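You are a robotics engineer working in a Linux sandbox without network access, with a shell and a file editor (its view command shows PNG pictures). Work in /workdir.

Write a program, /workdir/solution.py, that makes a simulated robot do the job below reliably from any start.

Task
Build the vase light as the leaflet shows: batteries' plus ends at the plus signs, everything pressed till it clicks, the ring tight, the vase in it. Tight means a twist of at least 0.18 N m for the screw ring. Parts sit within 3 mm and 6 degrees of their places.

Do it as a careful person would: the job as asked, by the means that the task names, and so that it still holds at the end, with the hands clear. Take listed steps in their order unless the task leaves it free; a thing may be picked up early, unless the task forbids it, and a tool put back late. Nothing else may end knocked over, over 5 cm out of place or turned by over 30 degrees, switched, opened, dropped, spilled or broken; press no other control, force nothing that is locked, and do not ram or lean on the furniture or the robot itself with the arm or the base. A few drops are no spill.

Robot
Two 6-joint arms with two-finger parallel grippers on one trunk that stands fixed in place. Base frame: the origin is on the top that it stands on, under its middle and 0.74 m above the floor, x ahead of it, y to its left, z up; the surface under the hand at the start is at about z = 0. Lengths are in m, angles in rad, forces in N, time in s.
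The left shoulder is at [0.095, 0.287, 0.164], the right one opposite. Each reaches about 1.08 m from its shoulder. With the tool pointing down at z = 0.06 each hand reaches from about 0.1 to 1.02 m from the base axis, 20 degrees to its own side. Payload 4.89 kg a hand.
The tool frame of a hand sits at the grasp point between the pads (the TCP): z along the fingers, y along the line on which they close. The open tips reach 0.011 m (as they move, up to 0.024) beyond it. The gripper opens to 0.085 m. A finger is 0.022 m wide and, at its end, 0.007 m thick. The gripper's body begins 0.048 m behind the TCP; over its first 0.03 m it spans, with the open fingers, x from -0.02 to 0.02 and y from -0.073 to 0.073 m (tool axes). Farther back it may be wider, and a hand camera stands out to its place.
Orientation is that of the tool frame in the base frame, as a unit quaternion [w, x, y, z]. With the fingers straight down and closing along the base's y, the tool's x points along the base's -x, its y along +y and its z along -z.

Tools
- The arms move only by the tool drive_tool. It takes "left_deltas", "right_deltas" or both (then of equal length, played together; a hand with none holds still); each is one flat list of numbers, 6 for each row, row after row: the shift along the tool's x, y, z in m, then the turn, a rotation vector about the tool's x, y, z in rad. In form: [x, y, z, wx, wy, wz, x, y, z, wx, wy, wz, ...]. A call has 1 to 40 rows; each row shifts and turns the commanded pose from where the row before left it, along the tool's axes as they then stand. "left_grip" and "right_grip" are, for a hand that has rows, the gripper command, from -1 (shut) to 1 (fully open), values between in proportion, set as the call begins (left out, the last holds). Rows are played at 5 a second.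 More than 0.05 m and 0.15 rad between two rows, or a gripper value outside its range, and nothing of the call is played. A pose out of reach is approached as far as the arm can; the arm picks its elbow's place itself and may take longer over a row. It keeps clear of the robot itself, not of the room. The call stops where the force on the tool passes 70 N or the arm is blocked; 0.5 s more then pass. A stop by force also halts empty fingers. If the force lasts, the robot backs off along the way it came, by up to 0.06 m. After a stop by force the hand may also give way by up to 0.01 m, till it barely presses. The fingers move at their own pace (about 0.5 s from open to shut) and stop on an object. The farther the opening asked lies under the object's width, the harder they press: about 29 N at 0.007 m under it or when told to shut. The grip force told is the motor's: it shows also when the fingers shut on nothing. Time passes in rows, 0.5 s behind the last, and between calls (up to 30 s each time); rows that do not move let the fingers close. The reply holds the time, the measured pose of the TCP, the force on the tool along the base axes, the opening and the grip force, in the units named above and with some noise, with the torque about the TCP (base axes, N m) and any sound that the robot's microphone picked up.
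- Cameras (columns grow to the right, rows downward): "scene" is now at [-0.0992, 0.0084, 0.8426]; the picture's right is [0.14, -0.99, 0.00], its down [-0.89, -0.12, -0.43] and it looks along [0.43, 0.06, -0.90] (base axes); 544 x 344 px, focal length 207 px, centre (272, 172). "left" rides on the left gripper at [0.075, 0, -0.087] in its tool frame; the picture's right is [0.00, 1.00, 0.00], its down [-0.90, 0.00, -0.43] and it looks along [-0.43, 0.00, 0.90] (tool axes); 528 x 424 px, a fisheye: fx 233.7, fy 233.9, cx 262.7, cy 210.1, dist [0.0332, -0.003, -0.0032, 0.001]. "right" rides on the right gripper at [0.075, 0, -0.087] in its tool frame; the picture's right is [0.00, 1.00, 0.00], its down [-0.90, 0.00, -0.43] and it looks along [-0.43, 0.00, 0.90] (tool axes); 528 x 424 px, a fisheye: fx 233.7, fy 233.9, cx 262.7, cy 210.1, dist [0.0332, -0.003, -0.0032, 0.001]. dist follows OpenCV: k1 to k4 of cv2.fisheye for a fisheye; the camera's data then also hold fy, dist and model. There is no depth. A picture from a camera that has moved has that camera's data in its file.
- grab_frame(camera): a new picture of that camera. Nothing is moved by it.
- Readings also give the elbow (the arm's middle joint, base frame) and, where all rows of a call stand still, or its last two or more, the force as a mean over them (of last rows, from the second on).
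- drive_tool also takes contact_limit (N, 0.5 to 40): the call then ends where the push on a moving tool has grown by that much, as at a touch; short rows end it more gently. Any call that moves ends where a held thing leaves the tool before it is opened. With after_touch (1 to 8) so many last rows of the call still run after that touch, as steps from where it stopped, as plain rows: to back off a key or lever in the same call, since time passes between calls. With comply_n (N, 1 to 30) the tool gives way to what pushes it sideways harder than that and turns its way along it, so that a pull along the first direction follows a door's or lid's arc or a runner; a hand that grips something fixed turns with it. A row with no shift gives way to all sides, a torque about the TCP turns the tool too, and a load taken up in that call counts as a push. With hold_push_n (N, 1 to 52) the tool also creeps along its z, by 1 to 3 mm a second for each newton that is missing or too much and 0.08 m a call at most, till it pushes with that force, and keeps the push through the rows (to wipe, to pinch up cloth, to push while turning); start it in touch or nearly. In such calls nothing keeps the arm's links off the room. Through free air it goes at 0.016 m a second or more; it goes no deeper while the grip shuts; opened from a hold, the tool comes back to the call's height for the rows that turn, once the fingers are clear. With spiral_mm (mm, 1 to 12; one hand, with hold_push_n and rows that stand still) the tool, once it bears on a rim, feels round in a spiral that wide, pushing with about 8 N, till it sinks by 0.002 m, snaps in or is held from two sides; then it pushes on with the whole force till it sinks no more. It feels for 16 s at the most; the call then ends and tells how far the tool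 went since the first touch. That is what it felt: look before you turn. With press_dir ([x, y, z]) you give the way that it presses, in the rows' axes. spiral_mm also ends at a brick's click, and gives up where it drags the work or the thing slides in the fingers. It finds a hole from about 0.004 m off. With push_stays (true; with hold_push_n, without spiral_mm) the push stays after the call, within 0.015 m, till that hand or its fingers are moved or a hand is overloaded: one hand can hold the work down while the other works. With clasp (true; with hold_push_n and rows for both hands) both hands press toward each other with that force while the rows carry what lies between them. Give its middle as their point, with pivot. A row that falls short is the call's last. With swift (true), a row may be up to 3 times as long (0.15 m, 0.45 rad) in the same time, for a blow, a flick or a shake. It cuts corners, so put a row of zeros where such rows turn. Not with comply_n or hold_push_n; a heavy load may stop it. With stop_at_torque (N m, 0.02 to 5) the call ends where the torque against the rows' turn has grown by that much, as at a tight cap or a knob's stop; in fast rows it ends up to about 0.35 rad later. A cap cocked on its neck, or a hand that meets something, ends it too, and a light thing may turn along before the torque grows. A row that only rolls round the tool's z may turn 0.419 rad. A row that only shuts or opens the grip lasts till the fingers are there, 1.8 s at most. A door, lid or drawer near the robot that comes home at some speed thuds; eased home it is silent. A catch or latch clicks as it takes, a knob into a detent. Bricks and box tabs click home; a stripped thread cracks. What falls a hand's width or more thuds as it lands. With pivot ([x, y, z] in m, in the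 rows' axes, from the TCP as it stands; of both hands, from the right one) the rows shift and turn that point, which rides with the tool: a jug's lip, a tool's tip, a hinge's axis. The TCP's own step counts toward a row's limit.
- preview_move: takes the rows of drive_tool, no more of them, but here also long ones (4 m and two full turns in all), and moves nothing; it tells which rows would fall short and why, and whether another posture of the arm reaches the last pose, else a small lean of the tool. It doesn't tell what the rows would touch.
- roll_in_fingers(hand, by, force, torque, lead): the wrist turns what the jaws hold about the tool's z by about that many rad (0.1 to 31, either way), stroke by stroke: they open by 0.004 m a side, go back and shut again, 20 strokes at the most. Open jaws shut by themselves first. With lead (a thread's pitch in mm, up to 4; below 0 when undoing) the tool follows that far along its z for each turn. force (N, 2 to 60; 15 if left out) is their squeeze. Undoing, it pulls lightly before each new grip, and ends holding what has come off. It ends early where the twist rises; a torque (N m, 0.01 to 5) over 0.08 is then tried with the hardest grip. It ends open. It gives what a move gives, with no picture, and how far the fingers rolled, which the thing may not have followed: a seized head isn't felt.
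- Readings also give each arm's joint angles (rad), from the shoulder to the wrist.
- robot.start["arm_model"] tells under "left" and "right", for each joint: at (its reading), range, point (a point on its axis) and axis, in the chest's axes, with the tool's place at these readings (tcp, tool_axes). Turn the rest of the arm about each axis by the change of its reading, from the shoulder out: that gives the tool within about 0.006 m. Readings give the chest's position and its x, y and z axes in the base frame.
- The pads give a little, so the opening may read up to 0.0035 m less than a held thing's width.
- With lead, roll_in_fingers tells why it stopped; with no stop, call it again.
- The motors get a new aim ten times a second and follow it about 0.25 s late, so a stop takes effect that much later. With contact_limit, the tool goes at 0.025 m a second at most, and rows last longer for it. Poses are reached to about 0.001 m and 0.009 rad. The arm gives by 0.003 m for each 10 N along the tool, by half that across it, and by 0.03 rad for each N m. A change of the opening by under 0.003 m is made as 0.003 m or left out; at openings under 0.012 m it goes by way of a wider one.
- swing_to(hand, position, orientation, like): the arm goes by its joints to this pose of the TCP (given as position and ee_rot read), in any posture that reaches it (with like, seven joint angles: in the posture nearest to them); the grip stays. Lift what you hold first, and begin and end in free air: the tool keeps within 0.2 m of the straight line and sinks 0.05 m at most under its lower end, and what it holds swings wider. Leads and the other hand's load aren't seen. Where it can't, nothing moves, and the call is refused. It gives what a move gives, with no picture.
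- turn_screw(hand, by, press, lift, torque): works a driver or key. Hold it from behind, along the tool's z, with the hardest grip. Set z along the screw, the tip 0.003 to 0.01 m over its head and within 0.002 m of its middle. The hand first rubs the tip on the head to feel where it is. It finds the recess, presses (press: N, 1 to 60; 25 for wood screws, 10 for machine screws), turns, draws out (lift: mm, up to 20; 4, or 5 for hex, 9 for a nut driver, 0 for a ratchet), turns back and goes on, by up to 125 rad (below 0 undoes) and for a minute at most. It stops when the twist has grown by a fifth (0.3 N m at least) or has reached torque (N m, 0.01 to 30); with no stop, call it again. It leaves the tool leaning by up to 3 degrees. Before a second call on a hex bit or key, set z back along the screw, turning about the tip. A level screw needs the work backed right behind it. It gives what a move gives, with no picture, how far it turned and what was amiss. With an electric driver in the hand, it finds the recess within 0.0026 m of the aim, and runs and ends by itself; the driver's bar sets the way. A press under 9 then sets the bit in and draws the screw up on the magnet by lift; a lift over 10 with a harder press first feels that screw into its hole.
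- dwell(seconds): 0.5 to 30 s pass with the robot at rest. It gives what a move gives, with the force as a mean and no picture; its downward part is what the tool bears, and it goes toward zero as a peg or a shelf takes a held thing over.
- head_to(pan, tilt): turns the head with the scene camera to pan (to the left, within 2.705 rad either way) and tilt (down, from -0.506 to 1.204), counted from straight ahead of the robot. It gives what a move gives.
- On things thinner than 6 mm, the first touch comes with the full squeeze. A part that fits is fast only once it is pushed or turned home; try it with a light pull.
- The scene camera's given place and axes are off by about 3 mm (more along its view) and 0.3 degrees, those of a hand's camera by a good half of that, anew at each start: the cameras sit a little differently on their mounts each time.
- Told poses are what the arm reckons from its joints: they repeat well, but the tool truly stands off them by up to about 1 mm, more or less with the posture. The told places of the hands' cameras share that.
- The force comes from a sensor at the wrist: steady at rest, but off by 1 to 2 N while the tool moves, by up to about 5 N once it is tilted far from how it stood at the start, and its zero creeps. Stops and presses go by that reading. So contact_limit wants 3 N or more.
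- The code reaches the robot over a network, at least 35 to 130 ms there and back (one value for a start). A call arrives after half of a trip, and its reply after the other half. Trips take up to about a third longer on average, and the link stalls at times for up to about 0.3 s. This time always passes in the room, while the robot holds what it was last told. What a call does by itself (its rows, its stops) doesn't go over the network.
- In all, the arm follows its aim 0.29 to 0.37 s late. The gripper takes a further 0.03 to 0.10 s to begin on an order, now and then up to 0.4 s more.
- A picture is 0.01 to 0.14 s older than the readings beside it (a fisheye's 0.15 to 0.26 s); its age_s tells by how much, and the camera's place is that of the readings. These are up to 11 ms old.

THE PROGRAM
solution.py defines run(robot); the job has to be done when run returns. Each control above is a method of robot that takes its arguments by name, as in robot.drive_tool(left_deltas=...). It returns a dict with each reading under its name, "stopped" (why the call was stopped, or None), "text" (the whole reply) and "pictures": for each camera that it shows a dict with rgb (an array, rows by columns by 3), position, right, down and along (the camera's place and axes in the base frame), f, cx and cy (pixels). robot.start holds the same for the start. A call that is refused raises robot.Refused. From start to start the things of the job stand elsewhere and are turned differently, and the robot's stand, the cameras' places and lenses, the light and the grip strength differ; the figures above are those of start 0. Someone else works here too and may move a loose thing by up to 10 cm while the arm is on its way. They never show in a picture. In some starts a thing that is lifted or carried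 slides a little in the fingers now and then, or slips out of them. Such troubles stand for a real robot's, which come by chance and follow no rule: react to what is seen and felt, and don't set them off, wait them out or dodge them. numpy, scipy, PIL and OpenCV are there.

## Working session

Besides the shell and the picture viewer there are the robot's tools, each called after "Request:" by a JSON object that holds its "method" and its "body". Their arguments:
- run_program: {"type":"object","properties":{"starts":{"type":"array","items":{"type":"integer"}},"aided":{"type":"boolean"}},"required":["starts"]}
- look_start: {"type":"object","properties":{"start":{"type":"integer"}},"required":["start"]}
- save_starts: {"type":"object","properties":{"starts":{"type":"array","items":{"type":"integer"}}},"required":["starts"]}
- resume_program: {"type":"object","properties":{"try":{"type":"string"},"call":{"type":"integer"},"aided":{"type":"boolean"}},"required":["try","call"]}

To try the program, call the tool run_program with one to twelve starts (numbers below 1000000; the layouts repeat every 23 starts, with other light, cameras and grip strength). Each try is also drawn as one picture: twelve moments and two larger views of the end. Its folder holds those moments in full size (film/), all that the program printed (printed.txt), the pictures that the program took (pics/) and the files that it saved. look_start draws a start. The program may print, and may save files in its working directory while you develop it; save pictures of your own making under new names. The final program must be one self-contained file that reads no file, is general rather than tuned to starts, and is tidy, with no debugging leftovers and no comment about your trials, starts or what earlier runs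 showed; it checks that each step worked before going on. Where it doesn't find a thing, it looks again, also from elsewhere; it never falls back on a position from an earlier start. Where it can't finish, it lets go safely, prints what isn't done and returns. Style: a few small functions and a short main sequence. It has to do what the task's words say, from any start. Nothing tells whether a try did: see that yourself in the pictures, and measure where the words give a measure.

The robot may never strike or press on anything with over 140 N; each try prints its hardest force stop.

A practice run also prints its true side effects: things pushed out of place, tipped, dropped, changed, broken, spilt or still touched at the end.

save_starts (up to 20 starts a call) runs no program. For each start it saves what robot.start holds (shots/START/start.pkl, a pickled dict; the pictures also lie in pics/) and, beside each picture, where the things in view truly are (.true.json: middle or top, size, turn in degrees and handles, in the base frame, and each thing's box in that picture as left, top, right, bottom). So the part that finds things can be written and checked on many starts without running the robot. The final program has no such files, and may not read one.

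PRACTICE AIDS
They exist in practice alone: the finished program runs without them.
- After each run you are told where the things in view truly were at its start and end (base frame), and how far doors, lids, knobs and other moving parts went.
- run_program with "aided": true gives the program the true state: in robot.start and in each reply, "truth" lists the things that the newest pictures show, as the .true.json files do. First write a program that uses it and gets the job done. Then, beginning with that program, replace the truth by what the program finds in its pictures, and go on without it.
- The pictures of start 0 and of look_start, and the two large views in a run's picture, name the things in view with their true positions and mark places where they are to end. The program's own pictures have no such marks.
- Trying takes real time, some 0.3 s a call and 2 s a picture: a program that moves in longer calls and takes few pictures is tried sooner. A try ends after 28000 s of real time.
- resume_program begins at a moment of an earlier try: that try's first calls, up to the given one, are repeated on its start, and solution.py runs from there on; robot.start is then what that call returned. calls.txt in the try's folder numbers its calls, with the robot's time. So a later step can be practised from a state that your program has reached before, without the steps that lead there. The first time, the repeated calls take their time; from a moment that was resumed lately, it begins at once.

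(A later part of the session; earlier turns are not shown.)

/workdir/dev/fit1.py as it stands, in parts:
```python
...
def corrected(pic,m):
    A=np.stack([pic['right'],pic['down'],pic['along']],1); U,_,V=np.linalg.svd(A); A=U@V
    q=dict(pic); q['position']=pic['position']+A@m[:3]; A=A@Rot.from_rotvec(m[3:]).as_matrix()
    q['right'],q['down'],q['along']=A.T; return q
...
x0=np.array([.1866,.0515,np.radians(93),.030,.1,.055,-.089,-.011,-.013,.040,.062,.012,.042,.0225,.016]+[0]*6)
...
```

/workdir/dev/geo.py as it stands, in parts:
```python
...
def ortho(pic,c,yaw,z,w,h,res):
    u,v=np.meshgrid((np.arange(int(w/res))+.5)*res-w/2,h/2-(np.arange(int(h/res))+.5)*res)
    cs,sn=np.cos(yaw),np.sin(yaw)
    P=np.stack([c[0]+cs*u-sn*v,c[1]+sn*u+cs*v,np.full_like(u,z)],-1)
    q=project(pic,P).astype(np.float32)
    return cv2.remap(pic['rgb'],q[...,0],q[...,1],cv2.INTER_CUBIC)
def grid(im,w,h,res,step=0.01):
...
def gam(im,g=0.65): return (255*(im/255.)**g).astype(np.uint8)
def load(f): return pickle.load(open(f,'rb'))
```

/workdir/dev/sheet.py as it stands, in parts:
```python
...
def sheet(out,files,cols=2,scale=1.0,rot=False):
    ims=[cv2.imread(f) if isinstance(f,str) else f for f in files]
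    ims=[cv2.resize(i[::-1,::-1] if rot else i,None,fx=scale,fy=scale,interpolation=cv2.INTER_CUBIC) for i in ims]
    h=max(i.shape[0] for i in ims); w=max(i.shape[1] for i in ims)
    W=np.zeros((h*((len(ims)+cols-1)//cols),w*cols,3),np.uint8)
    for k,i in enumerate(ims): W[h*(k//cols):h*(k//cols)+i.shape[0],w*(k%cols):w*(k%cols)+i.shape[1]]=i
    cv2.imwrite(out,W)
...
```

View /workdir/pics/a.png

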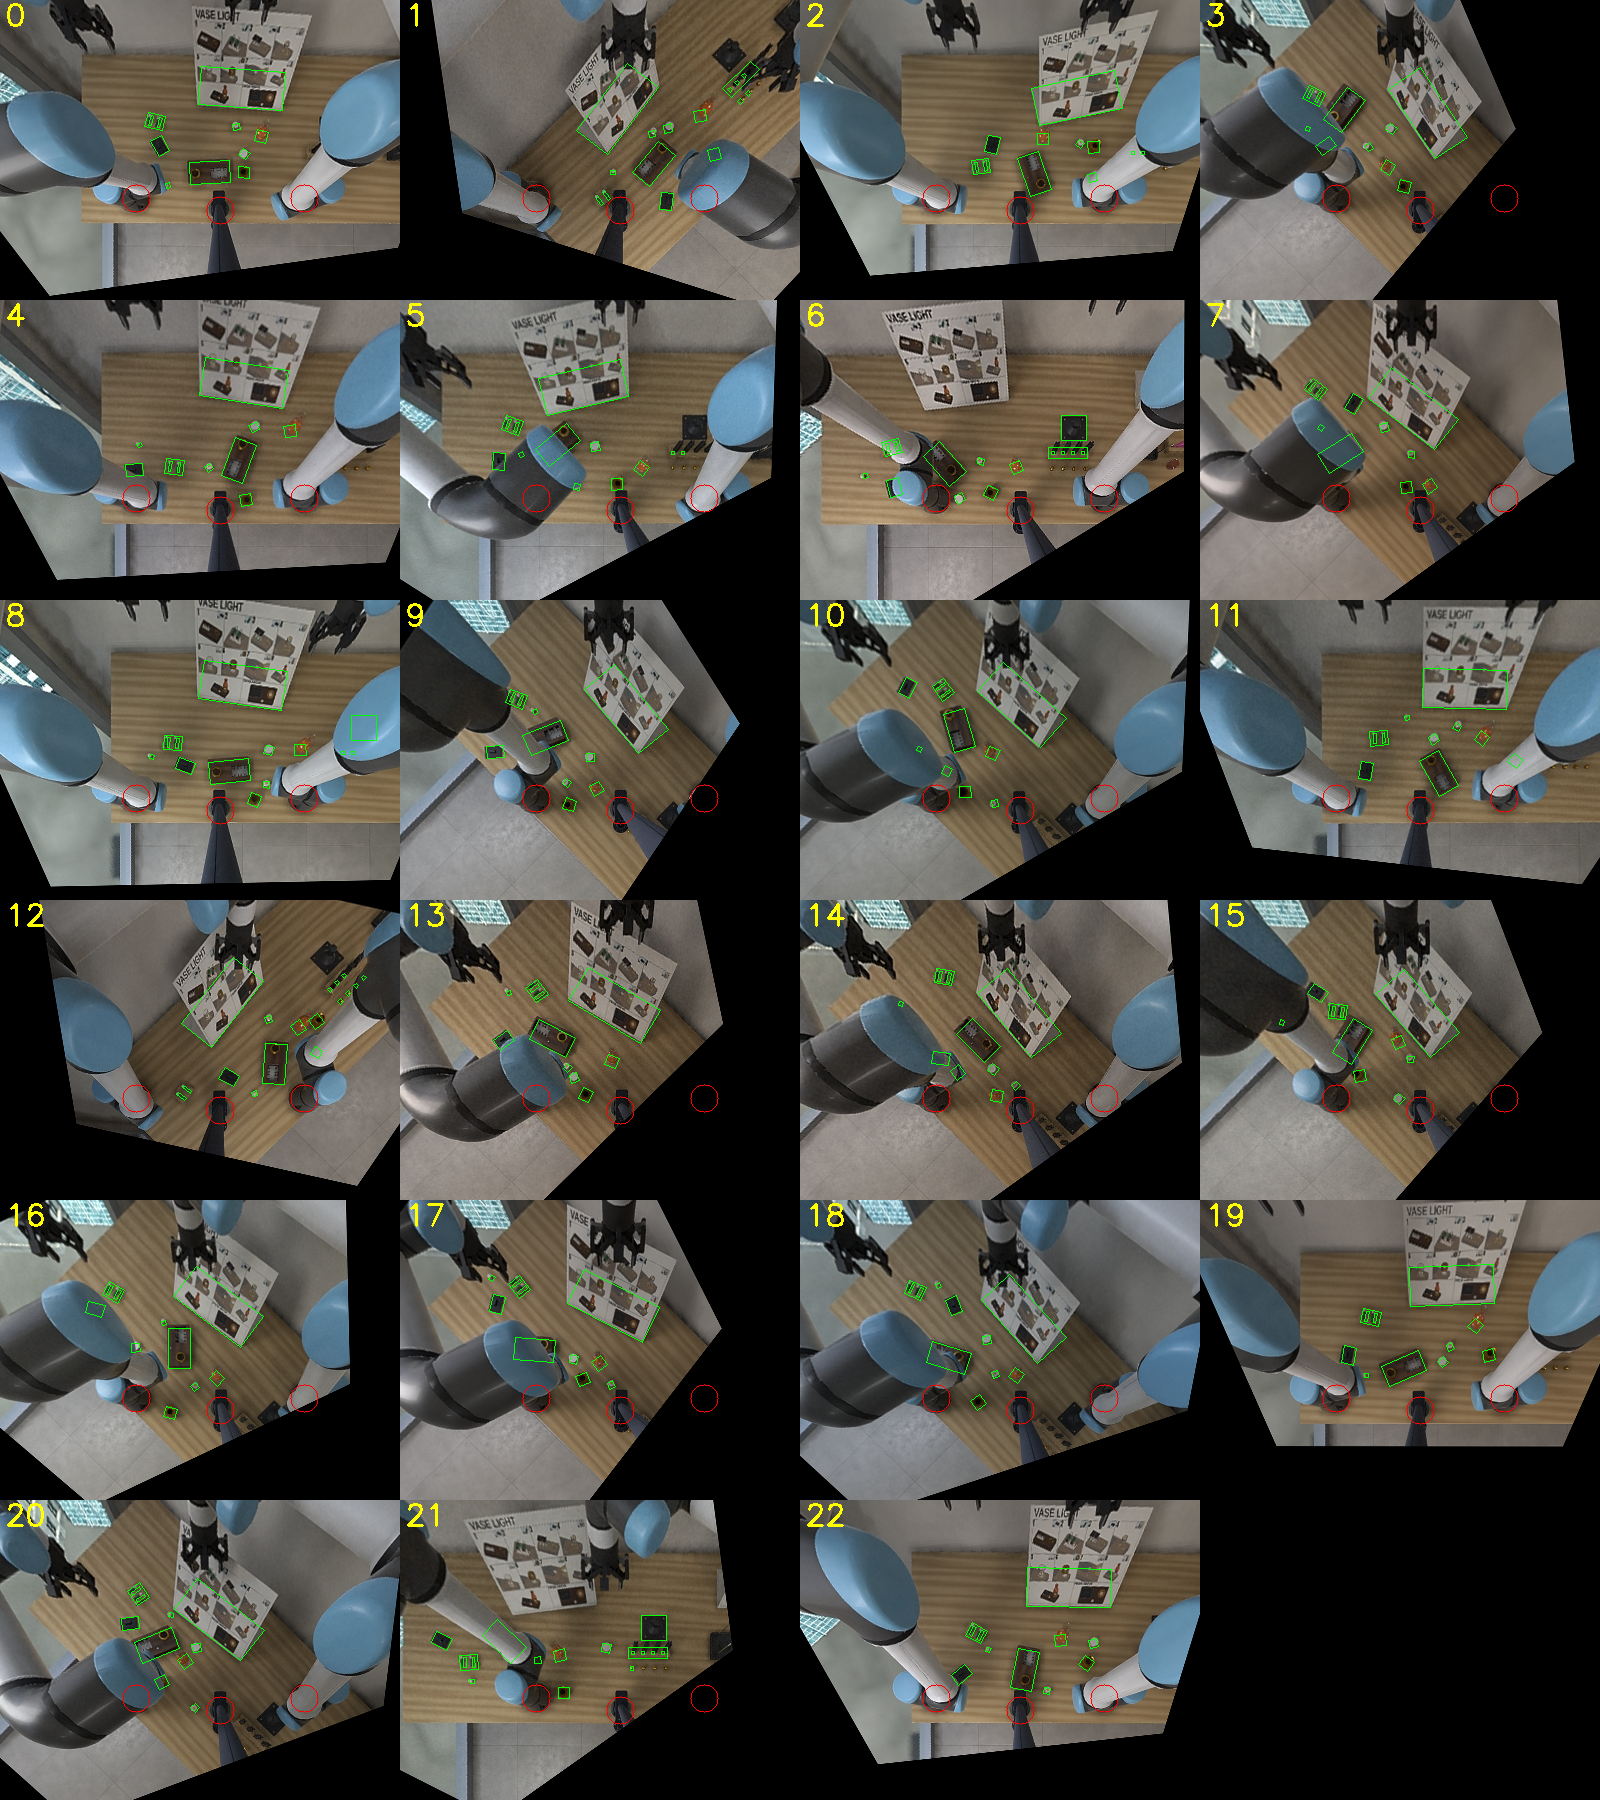

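```bash
cd /workdir; cat > dev/base1.py <<'E'
import numpy as np, cv2, pickle
from scipy.spatial.transform import Rotation as Rot
def quat2R(q): return Rot.from_quat([q[1],q[2],q[3],q[0]]).as_matrix()
def R2quat(R):
    q=Rot.from_matrix(R).as_quat(); return [float(q[3]),float(q[0]),float(q[1]),float(q[2])]
R0=np.diag([-1.,1.,-1.])
def down(yaw,pitch=0.):
    return Rot.from_euler('z',yaw).as_matrix()@Rot.from_euler('y',-pitch).as_matrix()@R0
def Rx(a): return Rot.from_euler('x',a).as_matrix()
def G(w): return float(np.clip(w/0.0425-1,-1,1))
CAM=np.array([0.075,0,-0.087]); ALONG=np.array([-0.4306,0,0.9026])
def extra(r):
    return [l for l in r['text'].split('\n') if not l.startswith(('t:','left_','right_','chest','head','left joints','right joints'))]
class B:
    def __init__(s,robot):
        s.r=robot; s.last=robot.start; s.cmd={h:s.pose(h) for h in('left','right')}
    def pose(s,h): return np.array(s.last[h+'_position']),quat2R(s.last[h+'_ee_rot'])
    def rows(s,h,p,R,step=0.045,turn=0.14):
        p0,Ra=s.cmd[h]; p=np.array(p,float)
        rv=Rot.from_matrix(Ra.T@R).as_rotvec()
        n=int(min(38,max(1,np.ceil(np.linalg.norm(p-p0)/step),np.ceil(np.linalg.norm(rv)/turn))))
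        out=[];Rc=Ra
        for i in range(n):
            out+=list(Rc.T@(p-p0)/n)+list(rv/n); Rc=Rc@Rot.from_rotvec(rv/n).as_matrix()
        return [float(x) for x in out]
    def rep(s,h,tag=''):
        p,R=s.pose(h); e=(p-s.cmd[h][0])*1000; er=Rot.from_matrix(R@s.cmd[h][1].T).as_rotvec()*1000
        print(tag,h[0],np.round(p,4),'err',e.round(1),er.round(0),'F',s.last[h+'_contact_force'],'M',s.last[h+'_moment'],'w',s.last[h+'_gripper_width'],s.last[h+'_grasp_force'],'t',s.last['t'],*extra(s.last))
    def go(s,h,p,R=None,step=0.045,w=None,hold=0,tag='go',**kw):
        if R is None: R=s.cmd[h][1]
        if p is None: p=s.cmd[h][0]
        a={h+'_deltas':s.rows(h,p,R,step)+[0.]*6*hold}
        if w is not None: a[h+'_grip']=G(w)
        s.last=s.r.drive_tool(**a,**kw); s.cmd[h]=(np.array(p,float),R); s.rep(h,tag)
        if s.last['stopped'] or 'commanded pose' in s.last['text'] or 'hold_push_n' in kw: s.cmd[h]=s.pose(h)
        return s.last
    def dwell(s,h,t=0.5): s.last=s.r.dwell(seconds=t); s.rep(h,'dwell')
    def snap(s,c,name):
        r=s.r.grab_frame(camera=c); pic=r['pictures'][c]
        pickle.dump(dict(pic=pic,truth=r.get('truth'),pose={k:v for k,v in s.last.items() if k not in('pictures',)}),open(name+'.pkl','wb'))
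        cv2.imwrite(name+'.png',pic['rgb'][:,:,::-1]); s.truth=r.get('truth'); return pic
    def tell(s,c,name,what):
        s.snap(c,name)
        for t in s.truth or []:
            if any(w in t['name'] for w in what): print('   TRUTH',t['name'],t['centre'],t['yaw'],t['tilt'],t['foot_top_z'])
    def look(s,h,target,dist,yaw,pitch):
        R=down(yaw,pitch); cam=np.array(target)-dist*(R@ALONG); s.go(h,cam-R@CAM,R,hold=1)
E
cat dev/base1.py > solution.py; cat >> solution.py <<'E'
def run(robot):
    b=B(robot); h='left'
    b.go('right',[0.35,-0.3,0.33],down(0))
    b.go(h,[0.40,0.12,0.2],down(0)); b.dwell(h); b.dwell(h,1); b.dwell(h,2)
    for d in ([.001,0,0],[.0005,0,0],[-.0005,0,0],[0,.0003,0],[0,.0003,0],[0,0,-.001],[0,0,-.05],[0,.05,0]):
        b.go(h,b.cmd[h][0]+d,tag=str(d)); b.dwell(h)
    b.go(h,[0.40,0.12,0.04])
    for w in (0.085,0.07,0.056,0.041,0.03,0.02,0.0):
        b.go(h,[0.40,0.12,0.032],w=w,hold=3); b.snap(h,f'fing{int(w*1000)}')
        b.go(h,[0.40,0.12,0.005],step=0.001,contact_limit=4,tag='touch'); b.dwell(h)
        b.go(h,[0.40,0.12,0.032])
    b.go(h,[0.40,0.12,0.2],w=0.085)
    for p in ([0.2,0.42,0.03],[0.123,0.259,0.03],[0.0,0.1,0.03],[1.1,0.3,0.03]):
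        r=robot.preview_move(left_deltas=b.rows(h,p,down(0))); print('PREVIEW',p,{k:v for k,v in r.items() if k!='pictures'})
    def show(h,name,p,yaw,zg,w):
        o='left' if h=='right' else 'right'; sg=1 if h=='left' else -1
        b.go(h,[p[0],p[1],0.2],down(yaw),w=w)
        b.look(h,[p[0],p[1],zg],0.14 if zg<0.05 else 0.2,yaw,0); b.snap(h,name+'_top')
        b.go(h,[p[0],p[1],zg+0.03],down(yaw))
        b.go(h,[p[0],p[1],zg],down(yaw),step=0.01,hold=1)
        b.go(h,[p[0],p[1],zg],down(yaw),w=0,hold=4,tag='grip')
        b.go(h,[p[0],p[1],0.25],down(yaw)); b.tell(h,name+'_held',[name])
        P=np.array([0.33,0.0+sg*0.04,0.33])
        b.go(h,P+[0,sg*0.1,0],down(0))
        b.go(h,P,Rx(-sg*1.35)@down(0))
        Rv=Rx(sg*1.25)@down(sg*np.pi/2)
        cam=P+[0,-sg*0.01,0]-(0.135 if zg<0.05 else 0.23)*(Rv@ALONG)
        b.go(o,cam-Rv@CAM+[0,-sg*0.1,0],Rv,w=0.085)
        b.go(o,cam-Rv@CAM,Rv,hold=1); b.snap(o,name+'_under')
        b.go(h,P,Rx(-sg*0.6)@down(0),hold=1); b.snap(o,name+'_obl')
        b.go(h,P,down(sg*0.0),hold=1); b.snap(o,name+'_side')
        b.go(h,P,down(sg*1.57),hold=1); b.snap(o,name+'_side2')
        b.go(o,[0.33,-sg*0.3,0.33],down(0))
        b.go(h,[p[0],p[1],0.25],down(yaw))
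        b.go(h,[p[0],p[1],zg+0.02],down(yaw))
        b.go(h,[p[0],p[1],zg+0.0005],down(yaw),step=0.005,hold=1)
        b.go(h,[p[0],p[1],zg+0.0005],down(yaw),w=w,hold=3)
        b.go(h,[p[0],p[1],0.25],down(yaw))
        b.go(h,[0.33,sg*0.3,0.3],down(0))
    show('left','cover',[0.319,0.299],np.radians(30),0.032,0.04)
    show('left','bat',[0.446,0.343],np.radians(-14),0.036,0.028)
    show('right','cap',[0.28,-0.123],0,0.024,0.06)
    show('right','vase',[0.368,-0.207],0,0.11,0.085)
    b.go('left',[0.3,0.7,0.3],down(1.0)); b.go('left',[0.0,0.8,0.3],down(1.8))
    b.go('right',[0.25,0.0,0.3],down(0.8))
    b.look('right',[0.123,0.259,0.01],0.14,1.5,0); b.snap('right','knob_top')
    b.go('right',[0.123,0.259,0.025],w=0.04)
    b.go('right',None,w=0,hold=4)
    b.go('right',[0.123,0.259,0.1]); b.snap('right','knob_held')
    b.go('right',[0.35,0.12,0.1],down(0)); b.go('right',[0.35,0.12,0.0255],step=0.01);b.go('right',None,w=0.04,hold=3);b.go('right',[0.35,0.12,0.25]); b.go('right',[0.33,-0.3,0.3])
    b.go('left',[0.3,0.7,0.3],down(1.0)); b.go('left',[0.35,0.3,0.3],down(0))
    show('left','knob',[0.35,0.12],0,0.025,0.04)
E
```

```text
(no output)
```

Request:
{"method": "run_program", "body": {"starts": [0], "aided": true}}

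```text
start 0: the program ran to its end; ended at 322 s after 208 calls; force stops 0; side effects: none; picture: runs/007_start0/film.png
truly, at the start (base frame, m): walnut plinth middle [0.187, 0.051, 0.021], turned 93.0 degrees; diffuser cap middle [0.28, -0.123, 0.008], turned -128.0 degrees; orange bud vase middle [0.368, -0.207, 0.058], turned -107.0 degrees; battery middle [0.446, 0.343, 0.015], turned -104.0 degrees; battery middle [0.436, 0.301, 0.015], turned -104.0 degrees; battery cover middle [0.319, 0.299, 0.01], turned 30.0 degrees; lamp puck middle [0.416, -0.083, 0.012], turned 98.0 degrees; screw ring middle [0.186, -0.12, 0.016], turned -94.0 degrees; dimmer knob middle [0.123, 0.259, 0.009], turned -167.0 degrees; leaflet middle [0.608, -0.11, 0.133], turned -94.0 degrees; cell holder middle [0.441, 0.323, 0.006], turned -104.0 degrees
truly, at the end (base frame, m): walnut plinth middle [0.187, 0.051, 0.021], turned 93.0 degrees; diffuser cap middle [0.28, -0.123, 0.008], turned -128.0 degrees; orange bud vase middle [0.368, -0.209, 0.058], turned -107.0 degrees; battery middle [0.446, 0.343, 0.015], turned -104.0 degrees; battery middle [0.436, 0.301, 0.015], turned -104.0 degrees; battery cover middle [0.32, 0.299, 0.01], turned 30.0 degrees; lamp puck middle [0.416, -0.083, 0.012], turned 98.0 degrees; screw ring middle [0.186, -0.12, 0.016], turned -94.0 degrees; dimmer knob middle [0.351, 0.121, 0.009], turned 105.0 degrees; cell holder middle [0.441, 0.323, 0.006], turned -104.0 degrees; corner post middle [0.285, -0.465, 0.054], turned -90.0 degrees; corner post middle [0.285, -0.515, 0.054], turned -90.0 degrees; dome nut middle [0.208, -0.46, 0.009], turned -90.0 degrees; corner post middle [0.285, -0.565, 0.054], turned -90.0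 degrees; post holder middle [0.285, -0.54, 0.012], turned -90.0 degrees; dome nut middle [0.208, -0.515, 0.009], turned -90.0 degrees
 0.3] M [-0.05, -0.04, -0.04] w 0.0406 0.0 t 281.8
go l [0.3643 0.1208 0.0651] err [-0.4  0.8  0.7] [ 2. -2. -2.] F [-0.5, 0.0, 1.2] M [0.02, -0.08, -0.01] w 0.0406 0.0 t 283.5
go l [0.3499 0.1206 0.0551] err [-0.1  0.6  0.1] [ 2. -4. -2.] F [0.1, -0.3, 0.5] M [0.05, 0.01, 0.0] w 0.0406 0.0 t 284.5
go l [0.3496 0.1208 0.0255] err [-0.4  0.8  0.5] [ 2. -2. -2.] F [-0.5, 0.0, 0.9] M [-0.01, -0.07, 0.0] w 0.0406 0.1 t 286.1
grip l [0.3495 0.1208 0.0254] err [-0.5  0.8  0.4] [ 2. -2. -2.] F [-0.1, -0.2, 1.1] M [0.01, -0.03, 0.0] w 0.0211 29.0 t 288.0
go l [0.3492 0.1204 0.2494] err [-0.8  0.4 -0.6] [ 2. -2. -2.] F [0.2, -0.6, -0.2] M [0.1, 0.03, -0.02] w 0.0211 29.0 t 289.7
   TRUTH dimmer knob [0.351, 0.12, 0.233] 105.0 0 [0.224, 0.241]
go l [0.3297 0.1396 0.3306] err [-0.3 -0.4  0.6] [ 2. -4. -2.] F [-0.2, 0.0, 0.0] M [0.02, -0.03, -0.03] w 0.0211 28.8 t 290.9
go l [0.3299 0.0408 0.3299] err [-0.1  0.8 -0.1] [ 5. -0.  3.] F [-1.8, -1.0, 0.7] M [0.22, -0.02, 0.21] w 0.0211 29.1 t 293.7
go r [ 0.331  -0.0974  0.3571] err [1.  0.4 0.1] [-3.  2. -2.] F [-1.1, -0.6, 3.7] M [-0.43, 0.01, -0.3] w 0.0846 0.2 t 297.3
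go r [0.3305 0.0023 0.3564] err [ 0.5  0.1 -0.6] [-4. -3.  1.] F [-0.5, -1.4, 4.0] M [-0.44, 0.04, -0.23] w 0.0846 0.0 t 298.9
go l [0.33   0.0403 0.3299] err [ 0.   0.3 -0.1] [ 5. -1.  3.] F [-1.0, -0.7, 0.4] M [0.17, -0.09, 0.07] w 0.0211 28.5 t 301.1
go l [0.33   0.04   0.3304] err [0.  0.  0.4] [ 6. -2.  4.] F [-0.6, -0.5, 0.5] M [0.09, -0.08, -0.02] w 0.0211 28.6 t 303.1
go l [0.3301 0.0399 0.3299] err [ 0.1 -0.1 -0.1] [ 3. -0.  4.] F [-0.1, 0.0, 0.5] M [0.02, -0.05, -0.04] w 0.0211 28.5 t 306.5
go r [ 0.3298 -0.2997  0.3305] err [-0.2  0.3  0.5] [-4.  0.  0.] F [-0.6, -0.2, 0.7] M [0.04, -0.07, 0.0] w 0.0846 0.1 t 310.3
go l [0.3501 0.1205 0.2499] err [ 0.1  0.5 -0.1] [6. 2. 4.] F [-0.4, -0.4, 0.8] M [0.05, -0.09, -0.02] w 0.0211 28.9 t 313.5
go l [0.3497 0.1209 0.0449] err [-0.3  0.9 -0.1] [6. 2. 4.] F [0.1, 0.2, 0.6] M [-0.02, 0.02, -0.02] w 0.0211 29.5 t 315.2
go l [0.3495 0.1207 0.0257] err [-0.5  0.7  0.2] [6. 2. 4.] F [-0.7, -0.3, 2.3] M [0.05, -0.09, -0.02] w 0.0211 28.5 t 316.9
go l [0.3495 0.1207 0.0257] err [-0.5  0.7  0.2] [6. 2. 4.] F [-0.6, -0.4, 1.0] M [0.07, -0.08, -0.02] w 0.0406 0.0 t 318.7
go l [0.3493 0.1204 0.2493] err [-0.7  0.4 -0.7] [4. 0. 4.] F [0.0, 0.2, 0.1] M [-0.02, 0.01, -0.03] w 0.0406 0.1 t 320.4
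go l [0.3292 0.2996 0.3001] err [-0.8 -0.4  0.1] [2. 0. 4.] F [0.0, -0.3, 0.4] M [0.06, -0.01, -0.01] w 0.0406 0.1 t 322.2
```

```bash
cd /workdir; R=runs/007_start0; head -62 $R/printed.txt | cut -c1-700 | sed 's/ M \[[^]]*\]//' | grep -v '^go' ; grep -E '^grip|TRUTH' $R/printed.txt;  python3 - <<'E'
import sys; sys.path.insert(0,'dev')
from geo import *; from sheet import sheet
R='runs/007_start0/'
sheet('pics/b.png',[gam(cv2.imread(R+f'{n}_{k}.png'))[90:340,140:390] for n in ['cover','bat','cap','vase','knob'] for k in ['held','under','obl','side','side2']],5,1.5)
E
```

```text
dwell l [0.3996 0.1198 0.2006] err [-0.4 -0.2  0.6] [0. 0. 0.] F [0.1, 0.1, 0.7] w 0.085 0.1 t 5.3
dwell l [0.3996 0.1198 0.2006] err [-0.4 -0.2  0.6] [0. 0. 0.] F [-0.2, 0.0, 0.9] w 0.085 0.0 t 6.9
dwell l [0.3996 0.1198 0.2006] err [-0.4 -0.2  0.6] [0. 0. 0.] F [0.3, 0.0, 0.8] w 0.085 0.1 t 9.4
[0.001, 0, 0] l [0.4006 0.12   0.2006] err [-0.4  0.   0.6] [0. 0. 0.] F [-0.1, -0.2, 0.6] w 0.085 0.1 t 10.4
dwell l [0.4005 0.12   0.2006] err [-0.5  0.   0.6] [0. 0. 0.] F [-0.4, -0.2, 0.5] w 0.085 0.1 t 11.4
[0.0005, 0, 0] l [0.4015 0.1201 0.2007] err [0.  0.1 0.7] [0. 0. 0.] F [-0.1, 0.1, 0.6] w 0.085 0.1 t 12.4
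dwell l [0.4015 0.1201 0.2007] err [0.  0.1 0.7] [0. 0. 0.] F [0.0, -0.2, 0.4] w 0.085 0.0 t 13.4
[-0.0005, 0, 0] l [0.4015 0.1201 0.2007] err [0.5 0.1 0.7] [0. 0. 0.] F [0.2, -0.2, 0.7] w 0.085 0.1 t 14.4
dwell l [0.4015 0.1201 0.2007] err [0.5 0.1 0.7] [0. 0. 0.] F [-0.1, -0.3, 0.6] w 0.085 0.0 t 15.4
[0, 0.0003, 0] l [0.4015 0.1201 0.2007] err [ 0.5 -0.2  0.7] [0. 0. 0.] F [0.3, 0.1, 0.7] w 0.085 0.1 t 16.4
dwell l [0.4015 0.1201 0.2007] err [ 0.5 -0.2  0.7] [0. 0. 0.] F [0.1, 0.1, 0.7] w 0.085 0.1 t 17.4
[0, 0.0003, 0] l [0.4015 0.1201 0.2007] err [ 0.5 -0.5  0.7] [0. 0. 0.] F [0.2, -0.1, 0.5] w 0.085 0.0 t 18.4
dwell l [0.4015 0.1201 0.2007] err [ 0.5 -0.5  0.7] [0. 0. 0.] F [0.1, 0.0, 0.7] w 0.085 0.1 t 19.4
[0, 0, -0.001] l [0.4015 0.1202 0.1994] err [ 0.5 -0.4  0.4] [0. 0. 0.] F [0.0, 0.1, 0.4] w 0.085 0.0 t 20.4
dwell l [0.4015 0.1202 0.1994] err [ 0.5 -0.4  0.4] [0. 0. 0.] F [0.0, 0.2, 0.5] w 0.085 0.0 t 21.4
[0, 0, -0.05] l [0.4009 0.1206 0.1496] err [-0.1  0.   0.6] [0. 0. 0.] F [0.1, -0.4, 0.3] w 0.085 0.0 t 22.5
dwell l [0.4008 0.1205 0.1491] err [-0.2 -0.1  0.1] [0. 0. 0.] F [0.0, -0.6, -0.1] w 0.085 0.1 t 23.6
[0, 0.05, 0] l [0.4007 0.1702 0.149 ] err [-0.3 -0.4 -0. ] [-2.  0.  0.] F [0.3, -0.4, -0.3] w 0.085 0.1 t 24.7
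dwell l [0.4007 0.17   0.1491] err [-0.3 -0.6  0.1] [0. 0. 0.] F [0.3, -0.5, -0.3] w 0.085 0.1 t 25.8
touch l [0.4004 0.1196 0.0107] err [ 0.4 -0.4  5.7] [0. 0. 0.] F [-0.2, -0.5, 0.7] w 0.085 0.1 t 34.3 stopped in row 25 (left hand): the force on the tool changed by as much as was asked; the commanded pose now lies on the row's line, as far along as the tool got
dwell l [0.4004 0.1196 0.0107] err [0. 0. 0.] [0. 0. 0.] F [-0.2, -0.4, 0.8] w 0.085 0.6 t 35.3
touch l [0.3996 0.1197 0.0161] err [-0.4 -0.3 11.1] [0. 0. 0.] F [-0.1, -0.2, 0.9] w 0.0706 0.2 t 42.5 stopped in row 19 (left hand): the force on the tool changed by as much as was asked; the commanded pose now lies on the row's line, as far along as the tool got
dwell l [0.3996 0.1197 0.0161] err [0. 0. 0.] [0. 0. 0.] F [0.1, 0.0, 1.0] w 0.0706 0.8 t 43.5
touch l [0.4    0.1204 0.0197] err [ 0.   0.4 14.7] [0. 0. 0.] F [-0.1, -0.4, 0.6] w 0.0566 0.0 t 49.9 stopped in row 15 (left hand): the force on the tool changed by as much as was asked; the commanded pose now lies on the row's line, as far along as the tool got
dwell l [0.4    0.1203 0.0197] err [ 0.  -0.1  0. ] [0. 0. 0.] F [-0.3, -0.4, 0.5] w 0.0566 0.1 t 50.9
touch l [0.3999 0.1203 0.0222] err [-0.1  0.3 17.2] [0. 0. 0.] F [0.3, -0.2, 0.5] w 0.0413 0.6 t 56.8 stopped in row 13 (left hand): the force on the tool changed by as much as was asked; the commanded pose now lies on the row's line, as far along as the tool got
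dwell l [0.3999 0.1203 0.0222] err [0. 0. 0.] [0. 0. 0.] F [-0.2, -0.2, 0.3] w 0.0413 0.1 t 57.8
touch l [0.4001 0.1193 0.0234] err [ 0.1 -0.7 18.4] [0. 0. 0.] F [0.0, -0.2, 0.8] w 0.0304 0.0 t 63.5 stopped in row 12 (left hand): the force on the tool changed by as much as was asked; the commanded pose now lies on the row's line, as far along as the tool got
dwell l [0.4001 0.1193 0.0234] err [0. 0. 0.] [0. 0. 0.] F [-0.1, -0.6, 0.9] w 0.0304 0.0 t 64.5
touch l [0.3999 0.1204 0.0241] err [-0.1  0.4 19.1] [0. 0. 0.] F [-0.3, -0.7, 1.6] w 0.0203 0.0 t 70.1 stopped in row 11 (left hand): the force on the tool changed by as much as was asked; the commanded pose now lies on the row's line, as far along as the tool got
dwell l [0.3999 0.1204 0.0241] err [0. 0. 0.] [ 0. -2.  0.] F [-0.1, -0.1, 0.8] w 0.0203 0.3 t 71.2
touch l [0.4    0.1203 0.0238] err [ 0.   0.3 18.8] [0. 0. 0.] F [0.2, -1.0, 0.7] w 0.0 20.8 t 76.6 stopped in row 11 (left hand): the force on the tool changed by as much as was asked; the commanded pose now lies on the row's line, as far along as the tool got
dwell l [0.4    0.1203 0.0238] err [0. 0. 0.] [ 0. -2.  0.] F [0.1, -1.0, 0.3] w 0.0 20.4 t 77.7
PREVIEW [0.2, 0.42, 0.03] {'stopped': None, 'text': "left hand would fall short: row 7, 8, 9 (row 7: the arm would meet the robot's body; short by 0.037 m and 0.0 rad; no clear posture reaches the last pose from here; it does with the tool turned by [0.0, 0.524, 0.0] rad about the base axes)", 'left hand would fall short': "row 7, 8, 9 (row 7: the arm would meet the robot's body; short by 0.037 m and 0.0 rad; no clear posture reaches the last pose from here; it does with the tool turned by [0.0, 0.524, 0.0] rad about the base axes)", 'truth': [{'name': 'walnut plinth', 'centre': [0.187, 0.051, 0.021], 'size': [0.2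, 0.11, 0.042], 'yaw': 93.0, 'tilt': 0, 'foot_top_z': [0.0, 0.042]}, {'name': '
PREVIEW [0.123, 0.259, 0.03] {'stopped': None, 'text': "left hand would fall short: row 7, 8 (row 7: the arm would meet the robot's body; short by 0.029 m and 0.0 rad; no clear posture reaches the last pose from here; it does with the tool turned by [0.192, -0.192, 0.0] rad about the base axes)", 'left hand would fall short': "row 7, 8 (row 7: the arm would meet the robot's body; short by 0.029 m and 0.0 rad; no clear posture reaches the last pose from here; it does with the tool turned by [0.192, -0.192, 0.0] rad about the base axes)", 'truth': [{'name': 'walnut plinth', 'centre': [0.187, 0.051, 0.021], 'size': [0.2, 0.11, 0.042], 'yaw': 93.0, 'tilt': 0, 'foot_top_z': [0.0, 0.042]}, {'name'
PREVIEW [0.0, 0.1, 0.03] {'stopped': None, 'text': "left hand would fall short: row 10 (row 10: the arm would meet the robot's body; short by 0.039 m and 0.0 rad; no clear posture reaches the last pose from here)", 'left hand would fall short': "row 10 (row 10: the arm would meet the robot's body; short by 0.039 m and 0.0 rad; no clear posture reaches the last pose from here)", 'truth': [{'name': 'walnut plinth', 'centre': [0.187, 0.051, 0.021], 'size': [0.2, 0.11, 0.042], 'yaw': 93.0, 'tilt': 0, 'foot_top_z': [0.0, 0.042]}, {'name': 'diffuser cap', 'centre': [0.28, -0.123, 0.008], 'size': [0.041, 0.041, 0.015], 'yaw': -128.0, 'tilt': 0, 'foot_top_z': [0.0, 0.015]}, {'name': 'orange bud vase
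PREVIEW [1.1, 0.3, 0.03] {'stopped': None, 'text': 'left hand would fall short: row 14, 15, 16, 17 (row 14: joint 3 at its end (1 is at the shoulder); short by 0.016 m and 0.0 rad; no clear posture reaches the last pose from here)', 'left hand would fall short': 'row 14, 15, 16, 17 (row 14: joint 3 at its end (1 is at the shoulder); short by 0.016 m and 0.0 rad; no clear posture reaches the last pose from here)', 'truth': [{'name': 'walnut plinth', 'centre': [0.187, 0.051, 0.021], 'size': [0.2, 0.11, 0.042], 'yaw': 93.0, 'tilt': 0, 'foot_top_z': [0.0, 0.042]}, {'name': 'diffuser cap', 'centre': [0.28, -0.123, 0.008], 'size': [0.041, 0.041, 0.015], 'yaw': -128.0, 'tilt': 0, 'foot_top_z': [0.0
grip l [0.3191 0.2984 0.0324] err [ 0.1 -0.6  0.4] [-2. -1.  0.] F [0.2, -0.6, 1.0] w 0.014 28.4 t 88.3
   TRUTH battery cover [0.32, 0.299, 0.227] 30.0 0 [0.217, 0.236]
grip l [0.3191 0.2984 0.0324] err [ 0.1 -0.6  0.4] [-2. -1.  0.] F [0.2, -0.6, 1.0] M [0.1, 0.02, -0.03] w 0.014 28.4 t 88.3
   TRUTH battery cover [0.32, 0.299, 0.227] 30.0 0 [0.217, 0.236]
grip l [0.4459 0.3434 0.0366] err [-0.1  0.4  0.6] [0. 2. 6.] F [0.1, -0.8, 0.4] M [0.14, 0.01, -0.01] w 0.014 28.8 t 129.6
   TRUTH battery [0.446, 0.343, 0.229] -104.0 11 [0.22, 0.237]
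   TRUTH battery [0.436, 0.301, 0.015] -104.0 11 [0.007, 0.024]
   TRUTH battery cover [0.32, 0.299, 0.01] 30.0 0 [0.0, 0.019]
grip r [ 0.2794 -0.1228  0.0236] err [-0.6  0.2 -0.4] [-2.  2. -2.] F [-0.1, 0.0, 0.5] M [0.03, -0.02, 0.01] w 0.0406 28.4 t 173.0
   TRUTH diffuser cap [0.28, -0.123, 0.233] -128.0 0 [0.225, 0.241]
grip r [ 0.368  -0.207   0.1094] err [ 0.   0.  -0.6] [ 0.  2. -2.] F [0.3, -0.1, 0.7] M [0.02, 0.06, 0.02] w 0.0343 29.0 t 215.5
   TRUTH orange bud vase [0.368, -0.207, 0.198] -107.0 0 [0.14, 0.255]
grip l [0.3495 0.1208 0.0254] err [-0.5  0.8  0.4] [ 2. -2. -2.] F [-0.1, -0.2, 1.1] M [0.01, -0.03, 0.0] w 0.0211 29.0 t 288.0
   TRUTH dimmer knob [0.351, 0.12, 0.233] 105.0 0 [0.224, 0.241]
```

View /workdir/pics/b.png

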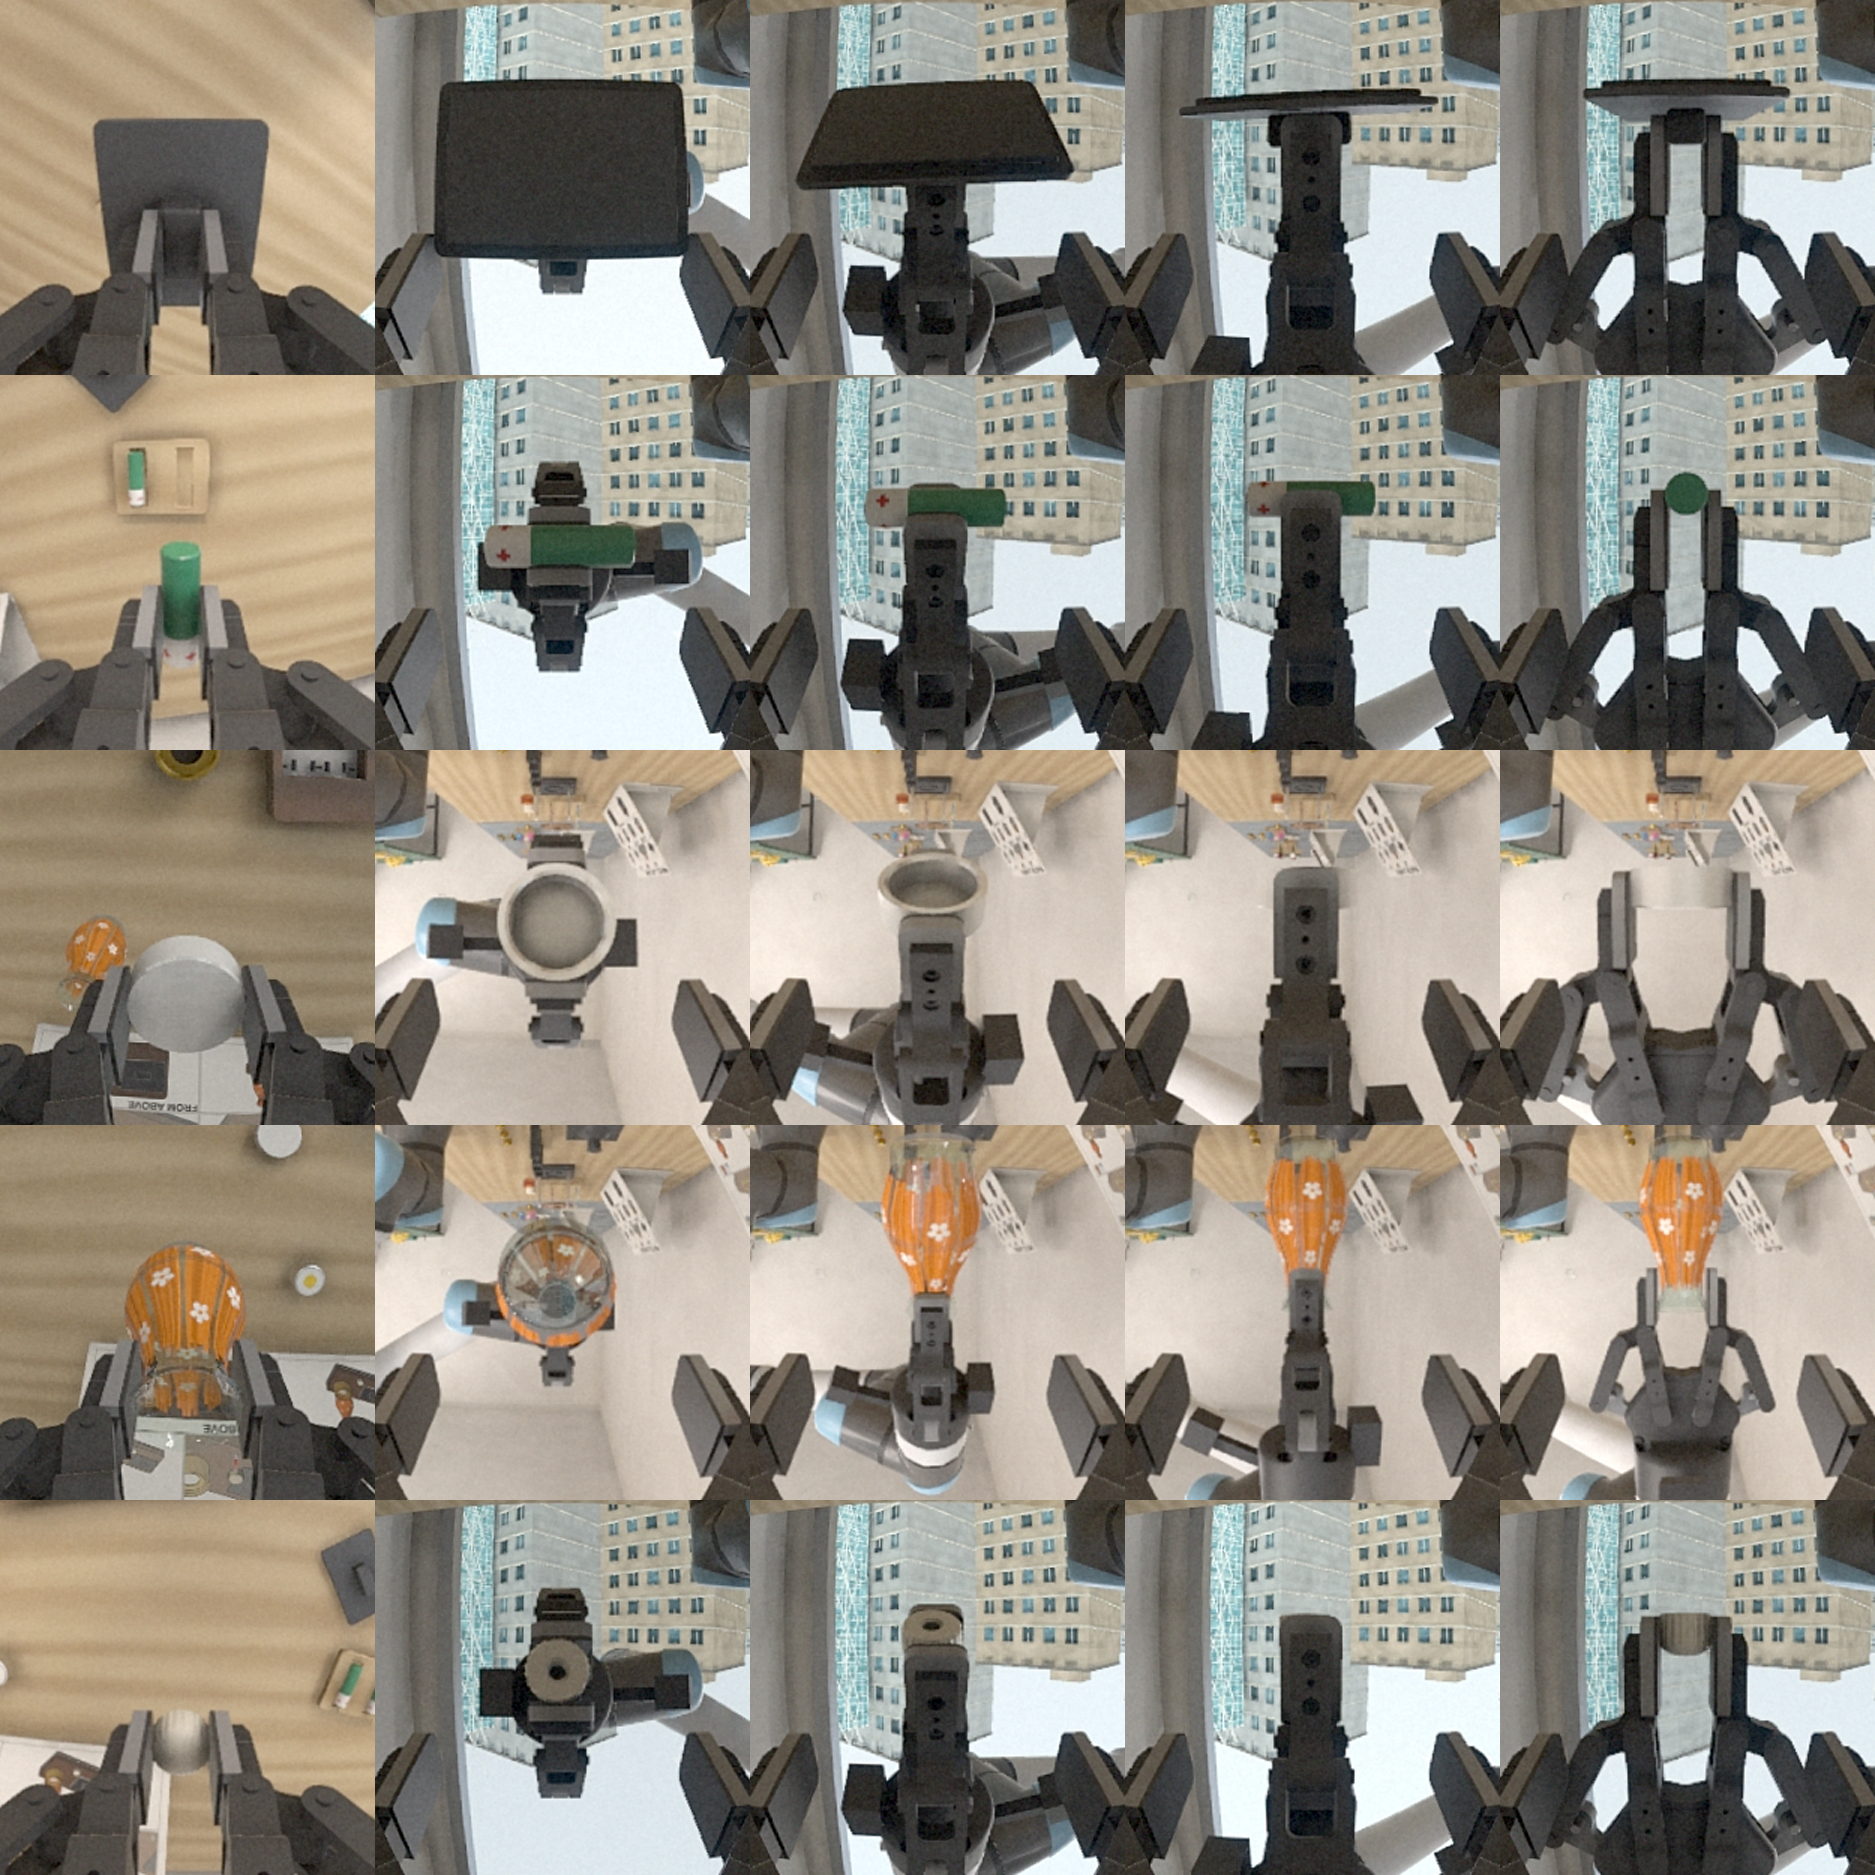

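```bash
cd /workdir; cat > dev/fit2.py <<'E'
exec(open('dev/fit1.py').read().split("x=x0.copy()")[0])
x=pickle.load(open('dev/fit1.pkl','rb'))
pics=[corrected(d['pic'],x[-6:]) for d in D]
R=Rot.from_euler('z',x[2]).as_matrix()
def W(u,v): return R[:2,:2]@[u,v]+x[:2]
# plane sweep for marks and shaft
def sweep(u,v,w,h,idx,zs):
    for z in zs:
        o=np.stack([ortho(pics[i],W(u,v),x[2],z,w,h,0.0003).astype(float).mean(2) for i in idx]); o-=o.mean((1,2),keepdims=True); o/=o.std((1,2),keepdims=True)
        print(round(z*1000,1),round(o.var(0).mean(),3),end='; ')
    print()
sweep(-.05,.034,.008,.008,[0,2,3,5,7],np.arange(.004,.016,.001))
sweep(-.05,-.004,.008,.008,[0,1,2,10,12],np.arange(.004,.016,.001))
ims=[]
for z,idx in [(0.009,[0,1,2,3]),(0.020,[0,1,2,3])]:
  for i in idx: ims.append(grid(gam(ortho(pics[i],W(-.05,.01),x[2],z,0.1,0.07,0.0002)),0.1,0.07,0.0002)[:,:,::-1])
for i in [4,5,6,7]: ims.append(grid(gam(ortho(pics[i],W(.01,-.04),x[2],0.041,0.05,0.035,0.0001)),0.05,0.035,0.0001,0.005)[:,:,::-1])
sheet('pics/a.png',ims,4)
E
python3 dev/fit2.py
```

```text
4.0 0.707; 5.0 0.718; 6.0 0.729; 7.0 0.715; 8.0 0.63; 9.0 0.477; 10.0 0.304; 11.0 0.205; 12.0 0.255; 13.0 0.409; 14.0 0.546; 15.0 0.639; 
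4.0 0.3; 5.0 0.281; 6.0 0.256; 7.0 0.21; 8.0 0.167; 9.0 0.129; 10.0 0.091; 11.0 0.073; 12.0 0.107; 13.0 0.195; 14.0 0.31; 15.0 0.425; 
```

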